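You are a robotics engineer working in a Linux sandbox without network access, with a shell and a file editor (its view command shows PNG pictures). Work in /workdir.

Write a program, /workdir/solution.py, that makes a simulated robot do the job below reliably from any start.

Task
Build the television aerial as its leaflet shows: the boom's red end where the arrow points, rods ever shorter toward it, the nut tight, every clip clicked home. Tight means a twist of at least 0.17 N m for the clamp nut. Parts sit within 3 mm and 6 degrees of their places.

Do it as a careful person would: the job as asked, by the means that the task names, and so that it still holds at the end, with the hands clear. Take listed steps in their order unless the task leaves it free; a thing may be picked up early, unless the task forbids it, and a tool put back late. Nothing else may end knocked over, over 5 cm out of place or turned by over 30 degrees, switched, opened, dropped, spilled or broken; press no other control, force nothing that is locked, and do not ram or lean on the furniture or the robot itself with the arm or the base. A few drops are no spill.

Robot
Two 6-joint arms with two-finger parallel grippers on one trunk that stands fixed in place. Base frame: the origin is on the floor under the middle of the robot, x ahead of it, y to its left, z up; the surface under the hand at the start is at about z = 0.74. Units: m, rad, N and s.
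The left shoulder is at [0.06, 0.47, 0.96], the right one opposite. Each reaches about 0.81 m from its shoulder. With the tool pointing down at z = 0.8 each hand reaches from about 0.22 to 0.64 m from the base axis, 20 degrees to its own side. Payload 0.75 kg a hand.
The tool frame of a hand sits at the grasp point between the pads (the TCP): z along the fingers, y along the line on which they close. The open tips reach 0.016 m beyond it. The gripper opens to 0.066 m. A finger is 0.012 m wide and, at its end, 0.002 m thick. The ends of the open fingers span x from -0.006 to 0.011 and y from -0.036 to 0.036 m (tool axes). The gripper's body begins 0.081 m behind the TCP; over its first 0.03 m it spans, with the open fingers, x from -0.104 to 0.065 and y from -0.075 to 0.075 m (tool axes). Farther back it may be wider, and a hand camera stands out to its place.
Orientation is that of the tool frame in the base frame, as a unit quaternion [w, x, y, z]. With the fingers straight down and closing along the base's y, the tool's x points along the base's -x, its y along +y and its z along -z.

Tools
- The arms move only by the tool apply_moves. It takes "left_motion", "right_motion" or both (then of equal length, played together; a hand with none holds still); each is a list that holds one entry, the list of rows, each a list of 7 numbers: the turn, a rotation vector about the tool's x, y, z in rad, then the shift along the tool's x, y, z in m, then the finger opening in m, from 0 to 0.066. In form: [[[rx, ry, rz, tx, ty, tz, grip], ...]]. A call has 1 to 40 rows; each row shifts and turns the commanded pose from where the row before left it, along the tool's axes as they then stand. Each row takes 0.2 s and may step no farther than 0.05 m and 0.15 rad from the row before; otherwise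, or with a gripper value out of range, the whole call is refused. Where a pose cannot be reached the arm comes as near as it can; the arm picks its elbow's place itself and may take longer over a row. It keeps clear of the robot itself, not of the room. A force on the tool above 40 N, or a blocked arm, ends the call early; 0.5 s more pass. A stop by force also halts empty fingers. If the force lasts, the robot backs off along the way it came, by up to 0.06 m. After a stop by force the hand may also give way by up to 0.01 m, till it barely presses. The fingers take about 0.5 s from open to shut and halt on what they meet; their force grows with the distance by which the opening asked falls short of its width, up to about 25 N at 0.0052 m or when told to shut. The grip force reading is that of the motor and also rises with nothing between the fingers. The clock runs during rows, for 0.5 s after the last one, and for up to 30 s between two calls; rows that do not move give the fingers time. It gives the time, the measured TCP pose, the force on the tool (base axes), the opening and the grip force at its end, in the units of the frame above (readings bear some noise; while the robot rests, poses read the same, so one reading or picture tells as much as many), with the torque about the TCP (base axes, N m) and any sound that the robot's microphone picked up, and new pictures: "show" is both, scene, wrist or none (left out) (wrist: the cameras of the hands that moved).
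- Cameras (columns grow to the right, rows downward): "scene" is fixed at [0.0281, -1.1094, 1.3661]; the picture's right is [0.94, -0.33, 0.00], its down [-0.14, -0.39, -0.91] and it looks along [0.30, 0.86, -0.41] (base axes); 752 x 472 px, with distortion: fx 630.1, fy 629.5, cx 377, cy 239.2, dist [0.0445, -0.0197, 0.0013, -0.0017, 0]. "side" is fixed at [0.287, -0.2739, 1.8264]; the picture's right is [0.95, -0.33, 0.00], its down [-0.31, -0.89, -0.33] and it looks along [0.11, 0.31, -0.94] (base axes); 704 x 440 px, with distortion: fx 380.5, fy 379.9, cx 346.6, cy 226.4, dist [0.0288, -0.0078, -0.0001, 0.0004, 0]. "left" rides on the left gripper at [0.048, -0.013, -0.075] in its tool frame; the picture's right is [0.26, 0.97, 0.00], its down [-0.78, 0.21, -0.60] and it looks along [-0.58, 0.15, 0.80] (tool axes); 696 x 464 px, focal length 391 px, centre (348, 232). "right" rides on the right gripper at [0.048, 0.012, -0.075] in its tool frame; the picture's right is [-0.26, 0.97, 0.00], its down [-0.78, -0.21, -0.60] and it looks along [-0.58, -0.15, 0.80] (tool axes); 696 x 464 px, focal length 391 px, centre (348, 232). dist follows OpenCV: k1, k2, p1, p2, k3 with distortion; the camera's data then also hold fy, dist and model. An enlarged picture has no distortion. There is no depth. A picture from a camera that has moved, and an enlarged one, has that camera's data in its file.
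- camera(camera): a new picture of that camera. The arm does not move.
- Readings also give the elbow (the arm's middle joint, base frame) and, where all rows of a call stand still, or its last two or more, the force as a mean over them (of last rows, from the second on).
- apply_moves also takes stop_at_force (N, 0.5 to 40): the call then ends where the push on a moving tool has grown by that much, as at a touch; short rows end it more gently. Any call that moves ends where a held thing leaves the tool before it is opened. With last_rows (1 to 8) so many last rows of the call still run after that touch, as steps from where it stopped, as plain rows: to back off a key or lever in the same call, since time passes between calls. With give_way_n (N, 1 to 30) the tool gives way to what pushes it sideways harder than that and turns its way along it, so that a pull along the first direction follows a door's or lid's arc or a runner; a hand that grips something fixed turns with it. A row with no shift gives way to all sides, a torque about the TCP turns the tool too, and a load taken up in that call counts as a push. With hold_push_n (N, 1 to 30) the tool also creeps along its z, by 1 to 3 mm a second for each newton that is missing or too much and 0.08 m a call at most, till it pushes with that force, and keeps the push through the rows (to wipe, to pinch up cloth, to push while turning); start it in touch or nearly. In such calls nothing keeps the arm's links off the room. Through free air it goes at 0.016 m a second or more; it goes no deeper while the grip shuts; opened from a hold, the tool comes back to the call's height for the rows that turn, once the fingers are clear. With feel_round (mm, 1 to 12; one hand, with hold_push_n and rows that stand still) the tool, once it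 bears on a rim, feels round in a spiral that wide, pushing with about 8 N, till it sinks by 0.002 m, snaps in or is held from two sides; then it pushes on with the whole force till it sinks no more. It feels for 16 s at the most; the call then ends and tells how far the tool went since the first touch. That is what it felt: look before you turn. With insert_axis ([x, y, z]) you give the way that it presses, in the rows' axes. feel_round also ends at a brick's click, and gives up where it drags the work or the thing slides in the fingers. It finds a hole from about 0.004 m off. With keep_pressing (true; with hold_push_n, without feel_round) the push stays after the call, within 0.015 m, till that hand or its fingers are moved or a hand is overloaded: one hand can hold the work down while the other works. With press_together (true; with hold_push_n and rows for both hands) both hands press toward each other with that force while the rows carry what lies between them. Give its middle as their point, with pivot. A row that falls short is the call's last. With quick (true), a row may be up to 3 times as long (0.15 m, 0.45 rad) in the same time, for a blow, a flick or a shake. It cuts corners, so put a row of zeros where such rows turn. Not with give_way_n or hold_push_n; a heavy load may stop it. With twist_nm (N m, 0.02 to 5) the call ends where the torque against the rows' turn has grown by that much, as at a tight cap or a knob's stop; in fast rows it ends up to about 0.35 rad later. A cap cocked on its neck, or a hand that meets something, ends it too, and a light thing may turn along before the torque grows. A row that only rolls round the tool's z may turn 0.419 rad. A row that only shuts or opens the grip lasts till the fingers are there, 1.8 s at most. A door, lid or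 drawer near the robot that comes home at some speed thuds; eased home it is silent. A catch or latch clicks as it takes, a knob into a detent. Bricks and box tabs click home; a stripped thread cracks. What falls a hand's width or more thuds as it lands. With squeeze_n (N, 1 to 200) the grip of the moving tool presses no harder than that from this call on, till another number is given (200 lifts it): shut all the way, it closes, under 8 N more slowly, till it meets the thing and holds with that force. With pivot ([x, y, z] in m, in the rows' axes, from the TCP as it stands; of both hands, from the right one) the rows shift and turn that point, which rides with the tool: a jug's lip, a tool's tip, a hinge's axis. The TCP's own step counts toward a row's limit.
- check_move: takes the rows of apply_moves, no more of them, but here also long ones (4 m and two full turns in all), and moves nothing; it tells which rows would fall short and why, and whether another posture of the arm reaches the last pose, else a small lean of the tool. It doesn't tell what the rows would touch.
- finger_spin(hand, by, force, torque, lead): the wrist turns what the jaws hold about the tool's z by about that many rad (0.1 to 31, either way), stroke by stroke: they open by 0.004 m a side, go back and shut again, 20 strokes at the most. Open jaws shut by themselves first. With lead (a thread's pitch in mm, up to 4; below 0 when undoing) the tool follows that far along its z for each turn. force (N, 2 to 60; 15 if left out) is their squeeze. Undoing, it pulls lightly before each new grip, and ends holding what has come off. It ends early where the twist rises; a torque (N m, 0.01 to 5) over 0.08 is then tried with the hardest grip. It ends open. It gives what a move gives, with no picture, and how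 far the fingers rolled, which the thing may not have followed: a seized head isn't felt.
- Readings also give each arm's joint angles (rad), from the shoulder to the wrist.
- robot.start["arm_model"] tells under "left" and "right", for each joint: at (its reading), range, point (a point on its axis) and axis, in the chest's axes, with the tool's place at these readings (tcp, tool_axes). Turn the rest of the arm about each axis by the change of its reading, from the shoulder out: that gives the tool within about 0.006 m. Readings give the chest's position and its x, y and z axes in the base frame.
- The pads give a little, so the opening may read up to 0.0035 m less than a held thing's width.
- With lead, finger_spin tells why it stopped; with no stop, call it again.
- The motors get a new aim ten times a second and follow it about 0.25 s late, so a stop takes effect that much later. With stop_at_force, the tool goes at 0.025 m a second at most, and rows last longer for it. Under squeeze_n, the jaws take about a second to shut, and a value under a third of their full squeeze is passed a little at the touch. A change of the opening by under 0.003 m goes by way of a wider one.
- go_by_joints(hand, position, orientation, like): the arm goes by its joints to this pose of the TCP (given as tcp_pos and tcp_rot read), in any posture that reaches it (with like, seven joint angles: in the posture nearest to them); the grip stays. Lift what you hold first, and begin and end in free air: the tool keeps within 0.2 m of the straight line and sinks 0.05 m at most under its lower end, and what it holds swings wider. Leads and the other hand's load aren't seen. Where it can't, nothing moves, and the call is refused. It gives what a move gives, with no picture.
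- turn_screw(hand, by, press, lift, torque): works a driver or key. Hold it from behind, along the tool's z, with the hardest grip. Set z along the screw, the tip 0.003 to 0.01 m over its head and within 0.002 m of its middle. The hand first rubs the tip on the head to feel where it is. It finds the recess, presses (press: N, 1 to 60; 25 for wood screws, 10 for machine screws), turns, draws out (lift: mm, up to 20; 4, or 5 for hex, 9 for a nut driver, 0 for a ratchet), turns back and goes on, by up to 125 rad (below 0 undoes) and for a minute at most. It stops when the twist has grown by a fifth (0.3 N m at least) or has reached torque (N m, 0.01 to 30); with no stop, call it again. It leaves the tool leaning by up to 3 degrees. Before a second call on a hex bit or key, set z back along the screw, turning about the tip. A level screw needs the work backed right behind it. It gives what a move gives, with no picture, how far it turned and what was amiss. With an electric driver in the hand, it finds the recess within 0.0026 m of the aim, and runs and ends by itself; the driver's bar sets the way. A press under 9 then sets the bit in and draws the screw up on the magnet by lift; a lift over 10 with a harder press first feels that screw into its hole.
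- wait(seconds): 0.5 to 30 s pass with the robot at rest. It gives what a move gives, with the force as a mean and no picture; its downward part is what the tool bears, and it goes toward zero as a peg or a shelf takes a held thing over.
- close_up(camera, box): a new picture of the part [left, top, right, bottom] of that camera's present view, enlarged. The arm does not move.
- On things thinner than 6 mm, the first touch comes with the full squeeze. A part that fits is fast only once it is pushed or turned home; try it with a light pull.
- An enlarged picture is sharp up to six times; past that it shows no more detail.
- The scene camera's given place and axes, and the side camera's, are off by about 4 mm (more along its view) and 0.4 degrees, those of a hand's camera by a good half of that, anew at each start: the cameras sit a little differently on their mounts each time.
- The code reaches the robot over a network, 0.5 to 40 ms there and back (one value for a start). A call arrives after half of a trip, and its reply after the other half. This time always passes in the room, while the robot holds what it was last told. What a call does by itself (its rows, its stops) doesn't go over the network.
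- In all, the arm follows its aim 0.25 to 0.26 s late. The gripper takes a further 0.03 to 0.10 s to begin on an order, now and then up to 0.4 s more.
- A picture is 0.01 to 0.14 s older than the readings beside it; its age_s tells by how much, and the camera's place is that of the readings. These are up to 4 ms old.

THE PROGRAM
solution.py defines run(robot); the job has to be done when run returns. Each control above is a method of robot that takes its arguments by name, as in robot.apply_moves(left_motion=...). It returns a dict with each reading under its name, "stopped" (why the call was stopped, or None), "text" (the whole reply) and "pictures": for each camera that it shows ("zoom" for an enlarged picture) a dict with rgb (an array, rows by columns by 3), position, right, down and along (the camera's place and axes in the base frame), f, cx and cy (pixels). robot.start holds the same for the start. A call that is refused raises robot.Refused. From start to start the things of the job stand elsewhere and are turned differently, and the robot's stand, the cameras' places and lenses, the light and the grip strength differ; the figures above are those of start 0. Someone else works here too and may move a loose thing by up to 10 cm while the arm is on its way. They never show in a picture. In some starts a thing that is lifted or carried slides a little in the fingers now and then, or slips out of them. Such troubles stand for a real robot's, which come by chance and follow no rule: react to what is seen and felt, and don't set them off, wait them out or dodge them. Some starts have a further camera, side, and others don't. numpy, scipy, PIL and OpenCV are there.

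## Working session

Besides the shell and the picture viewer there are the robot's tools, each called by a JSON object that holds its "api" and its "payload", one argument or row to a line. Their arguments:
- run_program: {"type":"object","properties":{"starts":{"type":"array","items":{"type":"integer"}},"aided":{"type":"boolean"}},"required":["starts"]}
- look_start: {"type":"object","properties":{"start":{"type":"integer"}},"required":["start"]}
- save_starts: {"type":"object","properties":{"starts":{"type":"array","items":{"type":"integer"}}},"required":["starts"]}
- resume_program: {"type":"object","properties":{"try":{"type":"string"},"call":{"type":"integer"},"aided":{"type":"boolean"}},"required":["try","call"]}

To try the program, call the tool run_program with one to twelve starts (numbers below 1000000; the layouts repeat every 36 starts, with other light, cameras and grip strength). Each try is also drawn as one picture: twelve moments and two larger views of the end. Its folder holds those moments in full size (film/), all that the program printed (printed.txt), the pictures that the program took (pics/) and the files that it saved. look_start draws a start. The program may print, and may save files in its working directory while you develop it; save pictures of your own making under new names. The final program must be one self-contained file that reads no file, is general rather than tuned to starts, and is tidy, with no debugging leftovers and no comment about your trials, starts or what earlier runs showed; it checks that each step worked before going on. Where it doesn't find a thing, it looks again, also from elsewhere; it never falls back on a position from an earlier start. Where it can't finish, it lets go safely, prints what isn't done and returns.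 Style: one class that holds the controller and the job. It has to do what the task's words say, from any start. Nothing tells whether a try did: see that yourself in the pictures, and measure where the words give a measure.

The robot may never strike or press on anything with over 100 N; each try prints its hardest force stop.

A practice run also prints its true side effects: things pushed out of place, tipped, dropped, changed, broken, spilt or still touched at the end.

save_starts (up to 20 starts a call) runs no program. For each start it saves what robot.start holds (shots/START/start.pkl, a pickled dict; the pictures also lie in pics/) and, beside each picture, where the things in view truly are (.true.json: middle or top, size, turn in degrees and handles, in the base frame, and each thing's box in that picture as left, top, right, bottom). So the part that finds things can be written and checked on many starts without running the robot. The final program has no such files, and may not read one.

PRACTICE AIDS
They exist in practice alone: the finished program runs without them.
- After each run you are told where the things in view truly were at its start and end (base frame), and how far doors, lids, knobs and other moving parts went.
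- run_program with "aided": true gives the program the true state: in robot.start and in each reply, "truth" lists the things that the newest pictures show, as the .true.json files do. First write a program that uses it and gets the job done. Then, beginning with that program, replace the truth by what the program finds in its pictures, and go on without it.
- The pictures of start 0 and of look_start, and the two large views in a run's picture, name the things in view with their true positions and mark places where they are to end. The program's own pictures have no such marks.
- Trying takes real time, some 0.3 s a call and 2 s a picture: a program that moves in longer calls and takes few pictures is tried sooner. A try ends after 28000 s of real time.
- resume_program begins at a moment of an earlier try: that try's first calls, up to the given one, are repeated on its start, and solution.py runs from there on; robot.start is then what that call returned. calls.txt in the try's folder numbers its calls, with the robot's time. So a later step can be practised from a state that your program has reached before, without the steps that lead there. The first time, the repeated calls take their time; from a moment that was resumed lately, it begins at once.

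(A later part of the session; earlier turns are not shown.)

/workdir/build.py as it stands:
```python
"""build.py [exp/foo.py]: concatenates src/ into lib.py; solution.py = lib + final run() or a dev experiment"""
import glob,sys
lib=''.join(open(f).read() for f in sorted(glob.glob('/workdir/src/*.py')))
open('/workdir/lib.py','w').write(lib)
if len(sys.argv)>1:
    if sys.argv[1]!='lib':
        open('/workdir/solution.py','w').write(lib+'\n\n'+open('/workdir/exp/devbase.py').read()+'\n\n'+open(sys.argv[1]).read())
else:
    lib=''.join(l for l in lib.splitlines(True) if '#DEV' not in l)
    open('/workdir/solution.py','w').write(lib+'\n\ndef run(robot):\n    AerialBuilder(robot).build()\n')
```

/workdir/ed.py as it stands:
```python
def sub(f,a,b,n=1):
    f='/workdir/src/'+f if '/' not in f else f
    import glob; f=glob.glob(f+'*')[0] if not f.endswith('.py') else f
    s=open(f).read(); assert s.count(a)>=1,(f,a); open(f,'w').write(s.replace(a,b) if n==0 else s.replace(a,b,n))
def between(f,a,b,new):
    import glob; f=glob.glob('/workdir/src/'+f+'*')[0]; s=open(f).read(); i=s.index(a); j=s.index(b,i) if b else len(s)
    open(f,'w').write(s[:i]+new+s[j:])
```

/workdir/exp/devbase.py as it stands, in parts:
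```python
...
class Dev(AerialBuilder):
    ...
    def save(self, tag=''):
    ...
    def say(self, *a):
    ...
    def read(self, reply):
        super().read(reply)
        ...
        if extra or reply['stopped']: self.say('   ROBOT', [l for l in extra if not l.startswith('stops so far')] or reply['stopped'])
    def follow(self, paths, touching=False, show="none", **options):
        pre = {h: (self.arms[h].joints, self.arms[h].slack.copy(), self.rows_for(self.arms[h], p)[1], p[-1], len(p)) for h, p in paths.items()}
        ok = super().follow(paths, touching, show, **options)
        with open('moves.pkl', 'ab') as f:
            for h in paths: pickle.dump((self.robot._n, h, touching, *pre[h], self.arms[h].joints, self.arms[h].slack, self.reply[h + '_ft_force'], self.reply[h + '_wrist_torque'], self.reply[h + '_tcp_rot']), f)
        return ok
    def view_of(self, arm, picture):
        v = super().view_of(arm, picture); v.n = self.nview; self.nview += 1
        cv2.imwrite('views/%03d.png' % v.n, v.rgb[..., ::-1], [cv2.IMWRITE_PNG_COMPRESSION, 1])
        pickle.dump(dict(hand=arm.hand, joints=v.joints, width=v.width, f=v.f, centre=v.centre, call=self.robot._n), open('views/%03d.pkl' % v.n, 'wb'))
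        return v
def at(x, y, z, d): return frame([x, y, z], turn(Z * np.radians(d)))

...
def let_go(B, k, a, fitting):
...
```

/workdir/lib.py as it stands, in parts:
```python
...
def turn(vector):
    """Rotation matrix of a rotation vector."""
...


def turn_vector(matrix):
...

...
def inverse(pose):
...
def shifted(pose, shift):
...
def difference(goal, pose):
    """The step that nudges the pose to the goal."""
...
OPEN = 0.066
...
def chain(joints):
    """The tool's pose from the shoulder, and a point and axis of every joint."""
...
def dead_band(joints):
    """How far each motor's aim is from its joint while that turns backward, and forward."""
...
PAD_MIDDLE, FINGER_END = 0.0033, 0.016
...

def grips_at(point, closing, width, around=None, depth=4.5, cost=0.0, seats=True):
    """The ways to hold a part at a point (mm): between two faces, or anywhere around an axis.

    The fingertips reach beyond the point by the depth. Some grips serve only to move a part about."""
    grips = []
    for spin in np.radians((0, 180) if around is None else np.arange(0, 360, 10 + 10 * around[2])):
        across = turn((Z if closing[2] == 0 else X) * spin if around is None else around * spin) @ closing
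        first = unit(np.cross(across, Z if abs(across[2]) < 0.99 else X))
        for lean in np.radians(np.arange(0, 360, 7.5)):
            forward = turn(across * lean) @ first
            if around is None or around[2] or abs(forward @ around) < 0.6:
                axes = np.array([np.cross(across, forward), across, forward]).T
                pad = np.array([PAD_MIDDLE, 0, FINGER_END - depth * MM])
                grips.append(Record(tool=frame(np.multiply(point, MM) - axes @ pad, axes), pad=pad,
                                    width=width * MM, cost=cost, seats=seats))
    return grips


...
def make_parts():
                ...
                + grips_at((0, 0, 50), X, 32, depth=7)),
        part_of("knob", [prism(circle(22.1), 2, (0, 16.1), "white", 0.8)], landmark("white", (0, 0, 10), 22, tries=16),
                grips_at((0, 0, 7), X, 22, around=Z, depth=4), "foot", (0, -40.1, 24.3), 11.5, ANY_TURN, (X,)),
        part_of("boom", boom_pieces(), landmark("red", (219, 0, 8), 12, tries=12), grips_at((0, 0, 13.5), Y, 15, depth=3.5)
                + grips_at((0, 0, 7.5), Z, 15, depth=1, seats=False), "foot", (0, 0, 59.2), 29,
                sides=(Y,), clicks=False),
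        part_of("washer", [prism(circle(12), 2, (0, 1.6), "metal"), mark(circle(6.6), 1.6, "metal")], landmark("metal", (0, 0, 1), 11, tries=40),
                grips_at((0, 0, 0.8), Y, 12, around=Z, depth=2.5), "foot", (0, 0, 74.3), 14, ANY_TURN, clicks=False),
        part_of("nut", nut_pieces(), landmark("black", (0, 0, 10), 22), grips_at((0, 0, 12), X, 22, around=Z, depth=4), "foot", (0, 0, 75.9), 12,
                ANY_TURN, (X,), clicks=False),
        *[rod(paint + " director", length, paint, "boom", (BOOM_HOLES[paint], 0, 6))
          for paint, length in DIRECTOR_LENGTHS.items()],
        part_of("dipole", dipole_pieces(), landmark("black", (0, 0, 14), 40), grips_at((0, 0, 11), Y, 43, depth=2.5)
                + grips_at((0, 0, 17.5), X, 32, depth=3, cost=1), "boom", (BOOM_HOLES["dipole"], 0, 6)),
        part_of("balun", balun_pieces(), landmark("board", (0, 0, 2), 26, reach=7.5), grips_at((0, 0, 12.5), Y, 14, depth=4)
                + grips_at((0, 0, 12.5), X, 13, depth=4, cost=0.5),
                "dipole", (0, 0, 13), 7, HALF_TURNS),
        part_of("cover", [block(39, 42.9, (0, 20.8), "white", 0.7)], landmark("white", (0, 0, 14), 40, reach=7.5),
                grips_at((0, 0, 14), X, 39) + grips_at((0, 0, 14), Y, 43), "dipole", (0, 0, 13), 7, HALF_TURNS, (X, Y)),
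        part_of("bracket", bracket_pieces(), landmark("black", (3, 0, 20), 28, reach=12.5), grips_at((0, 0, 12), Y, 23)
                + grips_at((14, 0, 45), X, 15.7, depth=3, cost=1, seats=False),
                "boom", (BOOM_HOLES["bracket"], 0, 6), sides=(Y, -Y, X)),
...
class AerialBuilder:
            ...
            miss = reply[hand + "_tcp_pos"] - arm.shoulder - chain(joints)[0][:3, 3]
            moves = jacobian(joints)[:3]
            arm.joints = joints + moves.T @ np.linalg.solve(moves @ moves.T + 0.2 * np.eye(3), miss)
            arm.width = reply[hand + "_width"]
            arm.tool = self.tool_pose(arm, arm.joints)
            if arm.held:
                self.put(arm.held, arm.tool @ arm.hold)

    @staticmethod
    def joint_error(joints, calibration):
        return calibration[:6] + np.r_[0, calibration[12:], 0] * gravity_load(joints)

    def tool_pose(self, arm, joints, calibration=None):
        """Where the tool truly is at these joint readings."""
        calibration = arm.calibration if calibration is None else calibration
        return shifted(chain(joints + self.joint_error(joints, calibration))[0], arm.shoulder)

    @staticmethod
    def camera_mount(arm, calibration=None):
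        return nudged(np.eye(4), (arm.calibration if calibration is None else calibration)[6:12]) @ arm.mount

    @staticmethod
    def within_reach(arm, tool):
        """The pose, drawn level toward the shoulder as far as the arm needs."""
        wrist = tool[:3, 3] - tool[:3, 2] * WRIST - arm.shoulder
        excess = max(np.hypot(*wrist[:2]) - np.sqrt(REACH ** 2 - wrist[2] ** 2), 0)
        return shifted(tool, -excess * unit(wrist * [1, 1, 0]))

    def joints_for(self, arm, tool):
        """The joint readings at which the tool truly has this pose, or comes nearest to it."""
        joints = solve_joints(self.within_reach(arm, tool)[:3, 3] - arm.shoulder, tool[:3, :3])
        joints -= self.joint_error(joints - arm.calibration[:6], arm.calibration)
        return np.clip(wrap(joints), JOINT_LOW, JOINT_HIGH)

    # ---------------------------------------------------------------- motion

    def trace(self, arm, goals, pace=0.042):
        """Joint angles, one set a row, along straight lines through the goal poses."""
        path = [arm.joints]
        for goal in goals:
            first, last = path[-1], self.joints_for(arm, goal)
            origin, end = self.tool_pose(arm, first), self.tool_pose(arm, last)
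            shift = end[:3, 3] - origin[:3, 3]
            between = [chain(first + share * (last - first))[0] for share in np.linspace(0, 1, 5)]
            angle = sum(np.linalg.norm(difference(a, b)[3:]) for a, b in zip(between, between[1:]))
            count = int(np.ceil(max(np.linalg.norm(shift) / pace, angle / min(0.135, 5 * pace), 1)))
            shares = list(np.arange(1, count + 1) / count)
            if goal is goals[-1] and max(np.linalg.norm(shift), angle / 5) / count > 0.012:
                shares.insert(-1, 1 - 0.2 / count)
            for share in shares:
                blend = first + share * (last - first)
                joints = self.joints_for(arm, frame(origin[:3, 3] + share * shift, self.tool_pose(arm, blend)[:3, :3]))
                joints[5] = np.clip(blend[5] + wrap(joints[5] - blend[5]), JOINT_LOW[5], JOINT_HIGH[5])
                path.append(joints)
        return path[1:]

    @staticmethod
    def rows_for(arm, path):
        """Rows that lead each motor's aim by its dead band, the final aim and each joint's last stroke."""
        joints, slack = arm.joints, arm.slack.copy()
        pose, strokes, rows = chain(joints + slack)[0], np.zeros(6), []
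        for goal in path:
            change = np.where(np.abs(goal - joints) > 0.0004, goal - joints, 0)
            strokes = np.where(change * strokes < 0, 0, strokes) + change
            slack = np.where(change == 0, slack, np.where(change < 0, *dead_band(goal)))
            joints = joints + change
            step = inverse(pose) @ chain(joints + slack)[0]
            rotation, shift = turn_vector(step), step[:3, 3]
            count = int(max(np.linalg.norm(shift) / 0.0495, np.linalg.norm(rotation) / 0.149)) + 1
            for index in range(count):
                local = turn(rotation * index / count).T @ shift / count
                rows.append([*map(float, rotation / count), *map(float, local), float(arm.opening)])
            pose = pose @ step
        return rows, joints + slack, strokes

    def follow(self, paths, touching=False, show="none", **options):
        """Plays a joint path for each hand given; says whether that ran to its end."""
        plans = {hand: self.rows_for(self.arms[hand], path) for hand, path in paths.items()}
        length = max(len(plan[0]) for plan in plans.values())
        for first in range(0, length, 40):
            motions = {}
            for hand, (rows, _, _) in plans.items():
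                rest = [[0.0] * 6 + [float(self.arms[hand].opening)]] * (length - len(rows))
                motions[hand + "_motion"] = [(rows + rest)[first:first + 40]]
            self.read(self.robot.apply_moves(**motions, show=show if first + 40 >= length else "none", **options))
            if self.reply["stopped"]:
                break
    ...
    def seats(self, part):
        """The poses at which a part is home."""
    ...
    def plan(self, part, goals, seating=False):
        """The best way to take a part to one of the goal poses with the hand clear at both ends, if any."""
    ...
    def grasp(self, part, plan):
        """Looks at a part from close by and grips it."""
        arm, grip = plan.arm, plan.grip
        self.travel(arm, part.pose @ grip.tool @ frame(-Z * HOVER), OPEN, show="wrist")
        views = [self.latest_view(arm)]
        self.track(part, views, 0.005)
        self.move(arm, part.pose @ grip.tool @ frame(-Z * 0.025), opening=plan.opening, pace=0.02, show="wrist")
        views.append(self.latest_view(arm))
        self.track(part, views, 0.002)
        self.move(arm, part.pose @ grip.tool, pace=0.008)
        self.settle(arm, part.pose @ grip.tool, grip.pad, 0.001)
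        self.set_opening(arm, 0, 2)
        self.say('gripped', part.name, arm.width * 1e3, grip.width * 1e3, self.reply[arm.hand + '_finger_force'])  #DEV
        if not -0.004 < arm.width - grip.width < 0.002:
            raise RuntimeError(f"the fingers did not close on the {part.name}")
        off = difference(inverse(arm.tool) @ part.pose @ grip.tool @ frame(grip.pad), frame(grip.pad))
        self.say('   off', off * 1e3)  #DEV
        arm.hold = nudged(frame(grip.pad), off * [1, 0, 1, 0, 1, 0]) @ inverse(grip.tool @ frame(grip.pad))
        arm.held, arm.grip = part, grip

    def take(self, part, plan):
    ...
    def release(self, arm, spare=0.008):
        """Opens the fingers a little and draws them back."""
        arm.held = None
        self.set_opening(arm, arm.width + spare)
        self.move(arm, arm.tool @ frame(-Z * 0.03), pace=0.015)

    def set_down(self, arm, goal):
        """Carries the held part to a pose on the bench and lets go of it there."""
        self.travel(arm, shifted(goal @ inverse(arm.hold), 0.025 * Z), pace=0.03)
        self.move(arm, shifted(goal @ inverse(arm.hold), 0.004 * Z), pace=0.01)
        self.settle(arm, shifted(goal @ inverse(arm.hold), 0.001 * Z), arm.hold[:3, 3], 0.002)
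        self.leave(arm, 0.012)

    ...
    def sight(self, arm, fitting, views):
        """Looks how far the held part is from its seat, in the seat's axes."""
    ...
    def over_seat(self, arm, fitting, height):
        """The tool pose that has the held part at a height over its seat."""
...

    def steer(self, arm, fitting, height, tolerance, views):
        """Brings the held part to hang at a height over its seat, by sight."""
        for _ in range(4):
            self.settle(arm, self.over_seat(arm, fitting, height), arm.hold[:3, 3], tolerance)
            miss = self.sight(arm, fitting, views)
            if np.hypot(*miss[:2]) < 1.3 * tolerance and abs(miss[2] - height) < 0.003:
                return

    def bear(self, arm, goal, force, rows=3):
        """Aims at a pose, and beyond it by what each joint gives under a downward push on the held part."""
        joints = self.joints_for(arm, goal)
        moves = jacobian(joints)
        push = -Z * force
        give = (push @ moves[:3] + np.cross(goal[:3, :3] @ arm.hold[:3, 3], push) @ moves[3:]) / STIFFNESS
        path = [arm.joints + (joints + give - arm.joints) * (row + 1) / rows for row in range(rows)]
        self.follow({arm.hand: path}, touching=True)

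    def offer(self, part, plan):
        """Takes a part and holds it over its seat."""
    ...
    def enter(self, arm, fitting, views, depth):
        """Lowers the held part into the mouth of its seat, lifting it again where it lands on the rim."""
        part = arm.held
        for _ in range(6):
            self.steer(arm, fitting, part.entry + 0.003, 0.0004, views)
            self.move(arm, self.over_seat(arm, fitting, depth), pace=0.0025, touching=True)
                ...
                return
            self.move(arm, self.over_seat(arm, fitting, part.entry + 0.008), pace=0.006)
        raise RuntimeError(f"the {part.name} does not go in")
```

```bash
cd /workdir
python3 - <<'E'
from ed import *
between('40','    @staticmethod\n    def rows_for',None,'''    @staticmethod
    def rows_for(arm, path, rest):
        """Rows that lead each motor's aim by its dead band; the last goal, its lead, and each joint's last stroke.

        To rest, the aims end in the middle of the dead band, where the joints do not creep."""
        joints, slack = arm.joints, arm.slack
        pose, strokes, aims, rows = chain(joints + slack)[0], np.zeros(6), [], []
        for goal in path:
            change = np.where(np.abs(goal - joints) > 0.0004, goal - joints, 0)
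            strokes = np.where(change * strokes < 0, 0, strokes) + change
            slack = np.where(change == 0, slack, np.where(change < 0, *dead_band(goal)))
            joints = joints + change
            aims.append(joints + slack)
        if rest:
            slack = dead_band(joints).mean(0)
            aims += [aims[-1], aims[-1], joints + slack]
        for aim in aims:
            step = inverse(pose) @ chain(aim)[0]
            rotation, shift = turn_vector(step), step[:3, 3]
            count = int(max(np.linalg.norm(shift) / 0.0495, np.linalg.norm(rotation) / 0.149)) + 1
            for index in range(count):
                local = turn(rotation * index / count).T @ shift / count
                rows.append([*map(float, rotation / count), *map(float, local), float(arm.opening)])
            pose = pose @ step
        return rows, joints, slack, strokes

    def follow(self, paths, touching=False, rest=False, show="none", **options):
        """Plays a joint path for each hand given; says whether that ran to its end."""
        plans = {hand: self.rows_for(self.arms[hand], path, rest) for hand, path in paths.items()}
        length = max(len(plan[0]) for plan in plans.values())
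        for first in range(0, length, 40):
            motions = {}
            for hand, (rows, *_) in plans.items():
                still = [[0.0] * 6 + [float(self.arms[hand].opening)]] * (length - len(rows))
                motions[hand + "_motion"] = [(rows + still)[first:first + 40]]
            self.read(self.robot.apply_moves(**motions, show=show if first + 40 >= length else "none", **options))
            if self.reply["stopped"]:
                break
        for hand, (_, goal, lead, strokes) in plans.items():
            arm = self.arms[hand]
            band, short = dead_band(arm.joints), goal - arm.joints
            arm.slack, arm.parked = lead + short, False
            if self.reply["stopped"] or "hold_push_n" in options:
                arm.slack = band.mean(0)
            elif not touching:
                has_moved = (strokes != 0) & (np.abs(strokes) - short * np.sign(strokes) > 0.001)
                arm.slack = np.where(has_moved, lead + np.clip(0.7 * short, -0.005, 0.005),
                                     np.clip(arm.slack, band[0] - 0.005, band[1] + 0.005))
        return not self.reply["stopped"]

    def move(self, arm, *goals, opening=None, pace=0.042, **options):
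        if opening is not None:
            arm.opening = min(opening, OPEN)
        return self.follow({arm.hand: self.trace(arm, goals, pace)}, **options)

    def set_opening(self, arm, opening, rows=1, **options):
        arm.opening = min(opening, OPEN)
        return self.follow({arm.hand: [arm.joints] * rows}, touching=True, **options)

    def relax(self, arm):
        """Stops pressing on whatever the tool touches."""
        self.follow({arm.hand: [arm.joints]}, touching=True, rest=True)

    def settle(self, arm, goal, tolerance=0.0012, tries=3):
        """Goes gently to a pose close by, again where the arm's scatter leaves it too far off."""
        for _ in range(tries):
            self.move(arm, goal, pace=0.008, rest=True)
            self.say('   settle', difference(goal, arm.tool) * 1e3)  #DEV
            if np.abs(difference(goal, arm.tool)[:3]).max() < tolerance:
                return
''')
sub('70','''        self.move(arm, part.pose @ grip.tool, pace=0.008)
        self.settle(arm, part.pose @ grip.tool, grip.pad, 0.001)
''','''        self.settle(arm, part.pose @ grip.tool)
''')
sub('70','''        self.move(arm, shifted(goal @ inverse(arm.hold), 0.004 * Z), pace=0.01)
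        self.settle(arm, shifted(goal @ inverse(arm.hold), 0.001 * Z), arm.hold[:3, 3], 0.002)
''','''        self.move(arm, shifted(goal @ inverse(arm.hold), -0.001 * Z), pace=0.006, touching=True)
''')
sub('70','''        arm.held = None
        self.set_opening(arm, arm.width + spare)''','''        self.relax(arm)
        arm.held = None
        self.set_opening(arm, arm.width + spare)''')
sub('70','if not -0.004 < arm.width - grip.width < 0.002:','if not -0.004 < arm.width - grip.width < 0.003:')
between('70','    def steer(self','    def bear','''    def steer(self, arm, fitting, height, views):
        """Brings the held part to hang at a height over its seat, by sight."""
        for _ in range(4):
            self.move(arm, self.over_seat(arm, fitting, height), pace=0.008)
            miss = self.sight(arm, fitting, views)
            if np.hypot(*miss[:2]) < 0.0016 and miss[2] - height < 0.003 and np.linalg.norm(miss[3:]) < 0.03:
                return

''')
sub('70','self.steer(arm, fitting, part.entry + 0.003, 0.0004, views)','self.steer(arm, fitting, part.entry + 0.004, views)')
sub('70','''            self.move(arm, self.over_seat(arm, fitting, part.entry + 0.008), pace=0.006)
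''','')
sub('10','''grips_at((0, 0, 11), Y, 43, depth=2.5)
                + grips_at((0, 0, 17.5), X, 32, depth=3, cost=1)''','''grips_at((0, 0, 11), Y, 43, depth=4)
                + grips_at((0, 0, 11.5), X, 39, depth=2.5, cost=1, seats=False)''')
sub('10','''def grips_at(point, closing, width, around=None, depth=4.5, cost=0.0, seats=True):''','''def grips_at(point, closing, width, around=None, depth=4.5, cost=0.0, seats=True, across_pad=PAD_MIDDLE):''')
sub('10','pad = np.array([PAD_MIDDLE, 0,','pad = np.array([across_pad, 0,')
sub('10','grips_at((0, 0, 12), X, 22, around=Z, depth=4)','grips_at((0, 0, 12), X, 22, around=Z, depth=4, across_pad=0)')
between('10','def grips_at(point','def grips_at(point','')
s=open('/workdir/exp/devbase.py').read(); i=s.index('    def follow('); j=s.index('    def view_of'); open('/workdir/exp/devbase.py','w').write(s[:i]+s[j:])
E
cat > exp/e8.py <<'E'
def run(robot):
    B=Dev(robot,'/workdir/runs/026_start0/states/24.pkl'); P=B.parts
    try:
        k=P['dipole']; k.pose=at(.578+.005,-.124,B.table,114)
        for n in ('dipole','balun','cover'):
            k=P[n]; p=B.plan(k,B.seats(k),True); B.say('plan',n,p.cost,p.arm.hand,(p.goal@p.grip.tool)[:3,2]); a=p.arm
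            fit,vs=B.offer(k,p); B.fitting=fit; B.steer(a,fit,k.entry+.004,vs); B.save(n+' above'); B.heard=''
            for h,F in ((.006,0),(.003,0),(0,0),(0,2),(0,4),(0,6),(0,8),(0,11)):
                B.bear(a,B.over_seat(a,fit,h),F); B.say('bear',h,F); B.sight(a,fit,vs)
                if B.heard: break
            let_go(B,k,a,fit)
    except Exception: B.say(traceback.format_exc()); B.save()
E
python3 build.py exp/e8.py
```

```text
(no output)
```

{"api": "resume_program", "payload": {
  "try": "026_start0",
  "call": 191
}}

```text
start 0: the program ran to its end; ended at 315 s after 0 calls; force stops 0; side effects: none; picture: runs/028_start0/film.png
truly, at the start (base frame, m): aerial foot middle [0.565, 0.042, 0.784], turned 86.0 degrees; aerial boom middle [0.315, 0.055, 0.763], turned -88.0 degrees; washer middle [0.335, -0.278, 0.757], turned -90.0 degrees; balun board middle [0.313, -0.242, 0.756], turned -56.0 degrees; clamp nut middle [0.491, -0.288, 0.756], turned 9.0 degrees; gain knob middle [0.298, -0.356, 0.756], turned 52.0 degrees; brown director middle [0.512, 0.383, 0.758], turned 14.0 degrees; red director middle [0.377, 0.239, 0.75], turned 0.0 degrees; orange director middle [0.712, 0.349, 0.75], turned 117.0 degrees; yellow director middle [0.336, 0.475, 0.758], turned 174.0 degrees; green director middle [0.454, 0.423, 0.758], turned 10.0 degrees; blue director middle [0.676, 0.458, 0.75], turned 78.0 degrees; purple director middle [0.378, 0.398, 0.758], turned 0.0 degrees; grey director middle [0.585, 0.237, 0.75], turned -8.0 degrees; folded dipole middle [0.581, -0.12, 0.75], turned 85.0 degrees; dipole cover middle [0.368, -0.367, 0.758], turned -60.0 degrees
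truly, at the end (base frame, m): aerial foot middle [0.427, -0.077, 0.784], turned 88.0 degrees; aerial boom middle [0.427, -0.075, 0.807], turned 88.0 degrees; balun board middle [0.313, -0.242, 0.756], turned -56.0 degrees; clamp nut middle [0.427, -0.077, 0.824], turned 22.0 degrees; gain knob middle [0.467, -0.078, 0.773], turned 159.0 degrees; brown director middle [0.512, 0.383, 0.758], turned 14.0 degrees; red director middle [0.377, 0.239, 0.75], turned 0.0 degrees; orange director middle [0.712, 0.349, 0.75], turned 117.0 degrees; yellow director middle [0.336, 0.475, 0.758], turned 174.0 degrees; green director middle [0.454, 0.423, 0.758], turned 10.0 degrees; blue director middle [0.676, 0.458, 0.75], turned 78.0 degrees; purple director middle [0.378, 0.398, 0.758], turned 0.0 degrees; grey director middle [0.585, 0.237, 0.75], turned -8.0 degrees; folded dipole middle [0.578, -0.124, 0.75], turned 114.0 degrees; dipole cover middle [0.368, -0.367, 0.758], turned -60.0 degrees; reflector bracket middle [0.42, -0.33, 0.783], turned -1.0 degrees
```

```bash
cd /workdir && grep -v " f[0-9]\|settle" runs/028_start0/log.txt | cut -c1-200 | tail -70
```

```text
[315.2 c1] Traceback (most recent call last):
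  File "solution.py", line 1396, in run
    k=P[n]; p=B.plan(k,B.seats(k),True); B.say('plan',n,p.cost,p.arm.hand,(p.goal@p.grip.tool)[:3,2]); a=p.arm
                                                        ^^^^^^
AttributeError: 'NoneType' object has no attribute 'cost'

[315.2 c1] SAVED 
```

```bash
cd /workdir && python3 - <<'E'
from ed import *
sub('/workdir/exp/e8.py',"        for n in ('dipole'","        p=B.plan(k,[at(.36,-.45,B.table,d) for d in (45,90,135)]); B.take(k,p); B.set_down(p.arm,p.goal); B.save('staged')\n        for n in ('dipole'")
E
python3 build.py exp/e8.py
```

```text
(no output)
```

{"api": "resume_program", "payload": {
  "try": "026_start0",
  "call": 191
}}

```text
start 0: the program ran to its end; ended at 372 s after 46 calls; force stops 0; side effects: aerial dipole is still touched; picture: runs/029_start0/film.png
truly, at the start (base frame, m): aerial foot middle [0.565, 0.042, 0.784], turned 86.0 degrees; aerial boom middle [0.315, 0.055, 0.763], turned -88.0 degrees; washer middle [0.335, -0.278, 0.757], turned -90.0 degrees; balun board middle [0.313, -0.242, 0.756], turned -56.0 degrees; clamp nut middle [0.491, -0.288, 0.756], turned 9.0 degrees; gain knob middle [0.298, -0.356, 0.756], turned 52.0 degrees; brown director middle [0.512, 0.383, 0.758], turned 14.0 degrees; red director middle [0.377, 0.239, 0.75], turned 0.0 degrees; orange director middle [0.712, 0.349, 0.75], turned 117.0 degrees; yellow director middle [0.336, 0.475, 0.758], turned 174.0 degrees; green director middle [0.454, 0.423, 0.758], turned 10.0 degrees; blue director middle [0.676, 0.458, 0.75], turned 78.0 degrees; purple director middle [0.378, 0.398, 0.758], turned 0.0 degrees; grey director middle [0.585, 0.237, 0.75], turned -8.0 degrees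; folded dipole middle [0.581, -0.12, 0.75], turned 85.0 degrees; dipole cover middle [0.368, -0.367, 0.758], turned -60.0 degrees
truly, at the end (base frame, m): aerial foot middle [0.427, -0.077, 0.784], turned 88.0 degrees; aerial boom middle [0.427, -0.074, 0.807], turned 88.0 degrees; balun board middle [0.313, -0.242, 0.756], turned -56.0 degrees; clamp nut middle [0.427, -0.077, 0.824], turned 22.0 degrees; gain knob middle [0.467, -0.078, 0.773], turned 159.0 degrees; brown director middle [0.512, 0.383, 0.758], turned 14.0 degrees; red director middle [0.377, 0.239, 0.75], turned 0.0 degrees; orange director middle [0.712, 0.349, 0.75], turned 117.0 degrees; yellow director middle [0.336, 0.475, 0.758], turned 174.0 degrees; green director middle [0.454, 0.423, 0.758], turned 10.0 degrees; blue director middle [0.676, 0.458, 0.75], turned 78.0 degrees; purple director middle [0.378, 0.398, 0.758], turned 0.0 degrees; grey director middle [0.585, 0.237, 0.75], turned -8.0 degrees; folded dipole middle [0.313, -0.241, 0.792], turned 123.0 degrees; dipole cover middle [0.368, -0.367, 0.758], turned -60.0 degrees; reflector bracket middle [0.42, -0.33, 0.783], turned -1.0 degrees
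```

```bash
cd /workdir && grep -v " f[0-9]\|settle" runs/029_start0/log.txt | cut -c1-200 | tail -70
```

```text
[326.1 c7] gripped dipole 37.8 39 24.9
[326.1 c7]    off [ 0.3  0.4  0.9 -0.1  0.6 -0.2]
[338.2 c14] SAVED staged
[338.2 c14] plan dipole 0.102 right [ 0. -0. -1.]
[347.3 c18] gripped dipole 41.8 43 24.7
[347.3 c18]    off [ 1.   0.3  0.6 -2.   3.  -0.6]
[351.4 c21] sight dipole [-0.5  3.1 32.8  7.9 14.2  5.9]
[352.7 c23] sight dipole [ 1.3  1.1 13.4 14.2  3.7  1.8]
[353.5 c25] sight dipole [ 0.1 -0.1 11.2 -6.  -3.8  0.4]
[353.5 c25] SAVED dipole above
[354.7 c26] bear 0.006 0
[354.7 c27] sight dipole [  1.1  -2.4   9.3 -12.2  -7.1  -2.1]
[355.9 c28] bear 0.003 0
[355.9 c29] sight dipole [ 1.1 -2.5  9.5 -5.9 -0.1 -3.2]
[357.2 c30] bear 0 0
[357.2 c31] sight dipole [ 1.4 -2.7  8.8 27.4  7.7 -1. ]
[358.4 c32] bear 0 2
[358.4 c33] sight dipole [  1.3  -2.9   9.5 -12.6  -2.9   4. ]
[359.7 c34] bear 0 4
[359.7 c35] sight dipole [ 1.8 -3.5  8.5 22.2 -2.7 -9. ]
[360.9 c36] bear 0 6
[360.9 c37] sight dipole [ 1.6 -3.5  8.  34.   3.4 -4.2]
[362.2 c38] bear 0 8
[362.2 c39] sight dipole [  1.3  -3.    7.8  46.6   1.5 -14.5]
[363.4 c40] bear 0 11
[363.4 c41] sight dipole [ 0.5 -3.1  8.8 13.2 -0.7  5.5]
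[367.9 c45] SAVED dipole
[367.9 c45] plan balun 0.572 right [ 0. -0. -1.]
[371.8 c47] Traceback (most recent call last):
  File "solution.py", line 1398, in run
    fit,vs=B.offer(k,p); B.fitting=fit; B.steer(a,fit,k.entry+.004,vs); B.save(n+' above'); B.heard=''
           ~~~~~~~^^^^^
  File "solution.py", line 1312, in offer
    self.take(part, plan)
    ~~~~~~~~~^^^^^^^^^^^^
  File "solution.py", line 1242, in take
    self.grasp(part, plan)
    ~~~~~~~~~~^^^^^^^^^^^^
  File "solution.py", line 1229, in grasp
    self.track(part, views, 0.002)
    ~~~~~~~~~~^^^^^^^^^^^^^^^^^^^^
  File "solution.py", line 1207, in track
    raise RuntimeError(f"the {part.name} is not where it was")
RuntimeError: the balun is not where it was

[371.8 c47] SAVED 
```

```bash
cd /workdir && grep "^c2[0-9] \|^c3[0-9] " runs/029_start0/readings.txt | cut -c1-150; grep " f[0-9]" runs/029_start0/log.txt | sed -n '8,20p' | cut -c1-150; python3 off.py 029 f11 f12 f13 f14
```

```text
c20 351.4 r [ 426.6 -213.3  860.9] F [-1.3 -0.7  2.9] T [-22.  22.   6.] q [ 33.4  25.6  92.8   4.3  63.9 -55.5] w 41.8 25
c22 352.7 r [ 428.3 -212.4  841.1] F [0.6 0.9 4.2] T [-25.  25.   3.] q [ 33.1  27.6  93.8   5.   60.6 -56. ] w 41.8 25
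c24 353.5 r [ 429.7 -213.3  840.2] F [12.4  7.6 -2.7] T [-12.  33.   1.] q [ 33.   27.2  94.7   4.7  59.  -55.8] w 41.8 25
c26 354.7 r [ 431.5 -212.8  837.8] F [-4.8 -2.5  7.5] T [-34.  34.  15.] q [ 33.   27.5  94.7   4.6  58.3 -55.8] w 41.8 25
c28 355.9 r [ 431.8 -212.7  837.7] F [-0.7 -1.1 10.6] T [-31.  40.   0.] q [ 33.   27.5  94.7   4.6  58.2 -55.8] w 41.8 25
c30 357.2 r [ 432.6 -212.1  836.2] F [ 1.7  0.7 17.2] T [-38.  41.   5.] q [ 32.9  27.5  95.    4.9  57.3 -56.1] w 42.1 25
c32 358.4 r [ 431.9 -212.7  836.5] F [8.6 4.9 7.2] T [-24.  39.   0.] q [ 33.   26.   97.8   4.4  53.5 -56. ] w 41.8 25
c34 359.7 r [ 432.8 -212.6  834.2] F [ 3.6  2.5 14.7] T [-23.  29.   3.] q [ 32.9  26.   98.4   4.7  52.2 -56.1] w 41.8 25
c36 360.9 r [ 432.9 -213.6  832.4] F [ 6.7  2.5 20.4] T [-10.  43.   6.] q [ 33.2  25.2 100.4   3.5  49.1 -55.6] w 41.8 25
c38 362.2 r [ 432.3 -215.5  830.6] F [ 6.3  2.3 21.8] T [-3. 44.  8.] q [ 33.4  24.1 103.    2.1  45.3 -54.5] w 40.7 22
[351.4 c21]  f7 track boom v [7] met [141.] of [214.] step [ 0.2 -1.5  0.6 -0.1  0.7 -0.6]
[351.4 c21]  f8 hold dipole v [7] met [462.] of [797.] step [ 0.2  0.  -0.1 -1.  10.3  0.7]
[352.7 c23]  f9 track boom v [7, 8] met [139. 160.] of [249. 223.] step [-0.5 -0.5 -0.2  0.8 -4.3  1.1]
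[352.7 c23]  f10 hold dipole v [8] met [457.] of [798.] step [ 0.   0.  -0.  -0.8  0.4 -0.3]
[353.5 c25]  f11 track boom v [8, 9] met [154. 166.] of [220. 222.] step [ 0.6  0.5  1.1 -0.6  2.6 -0.9]
[353.5 c25]  f12 hold dipole v [9] met [443.] of [798.] step [ 0.   0.  -0.  -0.   0.9  0. ]
[354.7 c27]  f13 track boom v [9, 10] met [166. 156.] of [226. 219.] step [-0.6 -0.4 -0.4  0.8 -1.7  1.8]
[354.7 c27]  f14 hold dipole v [10] met [443.] of [799.] step [-0.1 -0.   0.1  1.5 -1.8  1.1]
[355.9 c29]  f15 track boom v [10, 11] met [158. 161.] of [220. 218.] step [ 0.1  0.1  0.1  1.4 -6.4  1.6]
[355.9 c29]  f16 hold dipole v [11] met [439.] of [796.] step [ 0.1  0.  -0.1 -1.3  6.3 -0.5]
[357.2 c31]  f17 track boom v [11, 12] met [161. 160.] of [221. 221.] step [ 0.6  0.4  0.1  1.4 -0.2 -2.1]
[357.2 c31]  f18 hold dipole v [12] met [463.] of [777.] step [  0.2   0.4  -0.9 -38.1  16.1   0.2]
[358.4 c33]  f19 track boom v [12, 13] met [157. 171.] of [219. 217.] step [-0.4 -0.3 -0.4 -1.3  9.2  0.8]
```

View /workdir/tmp/m.png

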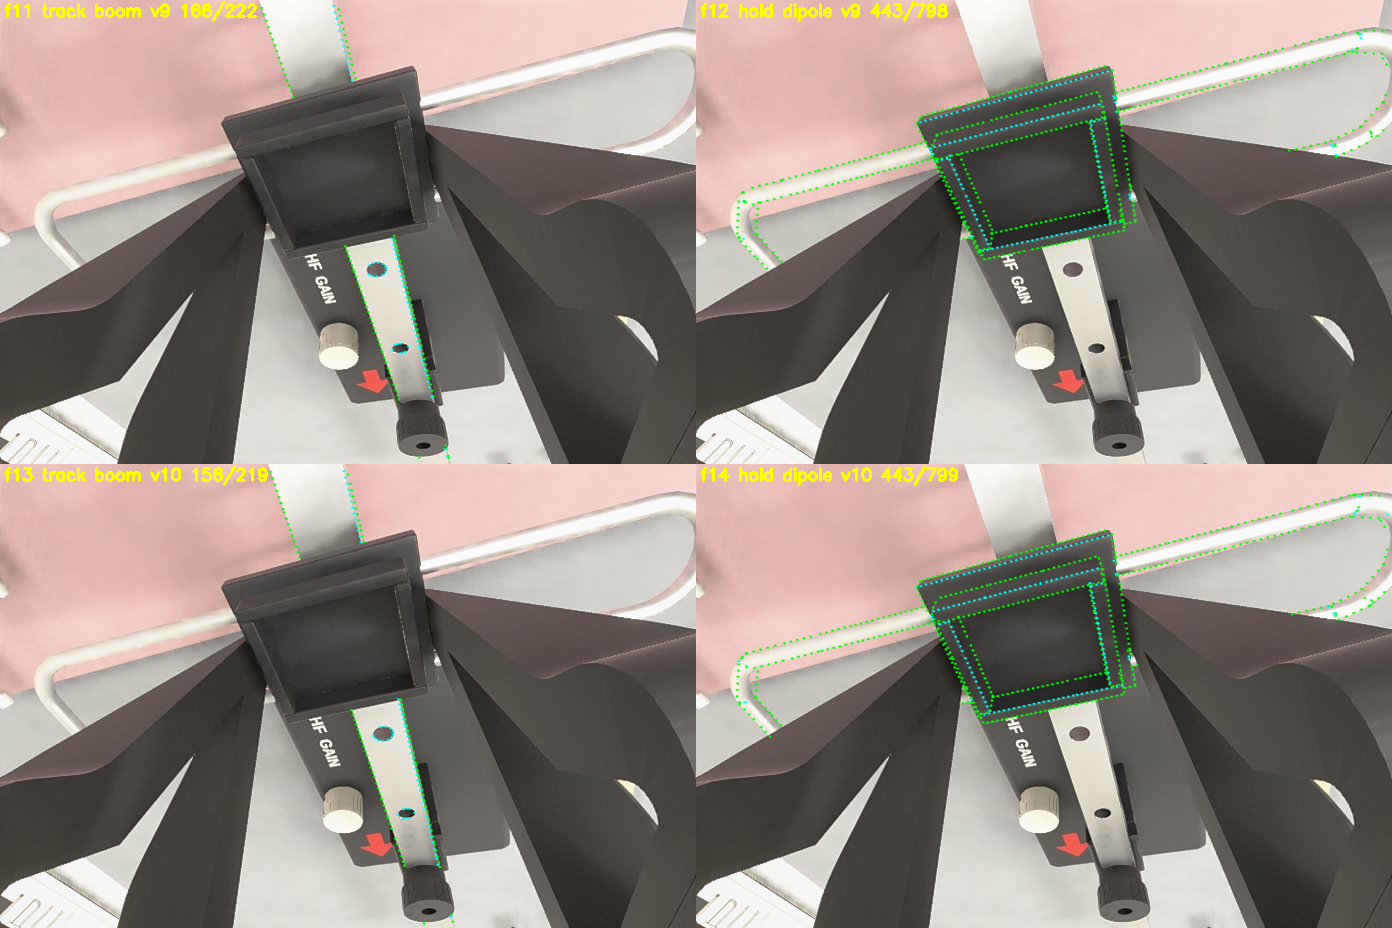

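```bash
cd /workdir && python3 - <<'E'
from ed import *
sub('40','''            joints = joints + change
            aims.append(joints + slack)
''','''            if not aims and np.abs(slack - arm.slack).max() > 0.008:
                aims.append(joints + slack)
            joints = joints + change
            aims.append(joints + slack)
''')
E
cat > exp/e8.py <<'E'
def run(robot):
    B=Dev(robot,'/workdir/runs/029_start0/states/25.pkl'); P=B.parts; a=B.arms['right']; fit=B.fitting; vs=[]
    try:
        for n in ('dipole','balun','cover'):
            k=P[n]
            if n!='dipole':
                p=B.plan(k,B.seats(k),True); B.say('plan',n,p.cost,p.arm.hand,(p.goal@p.grip.tool)[:3,2]); a=p.arm
                fit,vs=B.offer(k,p); B.fitting=fit
            else: B.sight(a,fit,vs)
            B.steer(a,fit,k.entry+.006,vs); B.save(n+' above'); B.heard=''
            for i in range(4):
                g=B.over_seat(a,fit,0); B.move(a,shifted(g,.0035*Z),pace=.002,touching=True); m=B.sight(a,fit,vs)
                if m[2]<k.entry-.0015: break
                B.steer(a,fit,k.entry+.006,vs)
            for h,F in ((0,0),(0,2),(0,4),(0,6),(0,8),(0,11)):
                B.bear(a,shifted(g,h*Z),F); B.say('bear',h,F); B.sight(a,fit,vs)
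                if B.heard: break
            else: return B.save()
            let_go(B,k,a,fit)
    except Exception: B.say(traceback.format_exc()); B.save()
E
python3 build.py exp/e8.py; sed -n '213,217p' runs/029_start0/calls.txt
```

```text
213 352.7 s camera
214 353.5 s apply_moves
215 353.5 s camera
216 354.7 s apply_moves
217 354.7 s camera
```

{"api": "resume_program", "payload": {
  "try": "029_start0",
  "call": 215
}}

```text
start 0: the program ran to its end; ended at 395 s after 38 calls; force stops 0; side effects: aerial balun is still touched; picture: runs/030_start0/film.png
truly, at the start (base frame, m): aerial foot middle [0.565, 0.042, 0.784], turned 86.0 degrees; aerial boom middle [0.315, 0.055, 0.763], turned -88.0 degrees; washer middle [0.335, -0.278, 0.757], turned -90.0 degrees; balun board middle [0.313, -0.242, 0.756], turned -56.0 degrees; clamp nut middle [0.491, -0.288, 0.756], turned 9.0 degrees; gain knob middle [0.298, -0.356, 0.756], turned 52.0 degrees; brown director middle [0.512, 0.383, 0.758], turned 14.0 degrees; red director middle [0.377, 0.239, 0.75], turned 0.0 degrees; orange director middle [0.712, 0.349, 0.75], turned 117.0 degrees; yellow director middle [0.336, 0.475, 0.758], turned 174.0 degrees; green director middle [0.454, 0.423, 0.758], turned 10.0 degrees; blue director middle [0.676, 0.458, 0.75], turned 78.0 degrees; purple director middle [0.378, 0.398, 0.758], turned 0.0 degrees; grey director middle [0.585, 0.237, 0.75], turned -8.0 degrees; folded dipole middle [0.581, -0.12, 0.75], turned 85.0 degrees; dipole cover middle [0.368, -0.367, 0.758], turned -60.0 degrees
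truly, at the end (base frame, m): aerial foot middle [0.427, -0.079, 0.787], turned 88.0 degrees; aerial boom middle [0.427, -0.077, 0.811], turned 88.0 degrees; balun board middle [0.423, -0.219, 0.825], turned 88.0 degrees; clamp nut middle [0.427, -0.08, 0.828], turned 22.0 degrees; brown director middle [0.512, 0.383, 0.758], turned 14.0 degrees; red director middle [0.377, 0.239, 0.75], turned 0.0 degrees; orange director middle [0.712, 0.349, 0.75], turned 117.0 degrees; yellow director middle [0.336, 0.475, 0.758], turned 174.0 degrees; green director middle [0.454, 0.423, 0.758], turned 10.0 degrees; blue director middle [0.676, 0.458, 0.75], turned 78.0 degrees; purple director middle [0.378, 0.398, 0.758], turned 0.0 degrees; grey director middle [0.585, 0.237, 0.75], turned -8.0 degrees; folded dipole middle [0.423, -0.218, 0.814], turned 88.0 degrees; dipole cover middle [0.368, -0.367, 0.758], turned -60.0 degrees; reflector bracket middle [0.42, -0.33, 0.783], turned -1.0 degrees; reflector rod middle [0.551, -0.323, 0.758], turned 174.0 degrees
```

```bash
cd /workdir && grep -v " f[0-9]\|settle" runs/030_start0/log.txt | cut -c1-200 | tail -70
```

```text
[353.5 c1]    ROBOT ['taken']
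[353.5 c2] sight dipole [ 0.4 -0.7 12.3 -9.1 -3.2  0.4]
[355.3 c4] sight dipole [ 0.3 -0.5 13.7  3.6 -3.6 -0.8]
[355.3 c4] SAVED dipole above
[357.3 c6] sight dipole [ 0.5 -0.3  4.5 -6.6  0.5  1.7]
[358.5 c7] bear 0 0
[358.5 c8] sight dipole [  0.2  -0.3   1.5 -10.2   0.1   1.7]
[359.8 c9]    ROBOT ['heard: snap']
[359.8 c9] bear 0 2
[359.8 c10] sight dipole [-0.3 -0.1  0.4 -4.6  2.5  1. ]
[364.6 c14] SAVED dipole
[364.6 c14] plan balun 1.14 right [ 0. -0. -1.]
[374.8 c20] gripped balun 13 14 25.2
[374.8 c20]    off [ 0.6 -0.3  0.1  3.6  0.9 -0. ]
[383.3 c23] sight balun [  2.6   0.3  32.7 -20.2  10.7  11.3]
[384.7 c25] sight balun [-0.2 -0.3 13.6  2.1  9.5  3.4]
[384.7 c25] SAVED balun above
[386.6 c27] sight balun [-0.2  0.6  1.8  6.7 -2.7 -6.1]
[387.8 c28] bear 0 0
[387.8 c29] sight balun [ -0.4   0.4   0.5   1.8   4.8 -11. ]
[389.3 c30] bear 0 2
[389.3 c31] sight balun [ -0.4   0.2   0.4  -3.9   4.7 -13.1]
[390.7 c32] bear 0 4
[390.7 c33] sight balun [ -0.3   0.1   0.4  -3.5   3.4 -15.8]
[392.2 c34] bear 0 6
[392.2 c35] sight balun [ -0.3   0.    0.5  -3.9   5.7 -16.2]
[393.6 c36] bear 0 8
[393.6 c37] sight balun [ -0.3  -0.1   0.5  -3.8   5.1 -16. ]
[395.1 c38] bear 0 11
[395.1 c39] sight balun [ -0.4  -0.1   0.4  -1.5   7.6 -15.7]
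[395.1 c39] SAVED 
```

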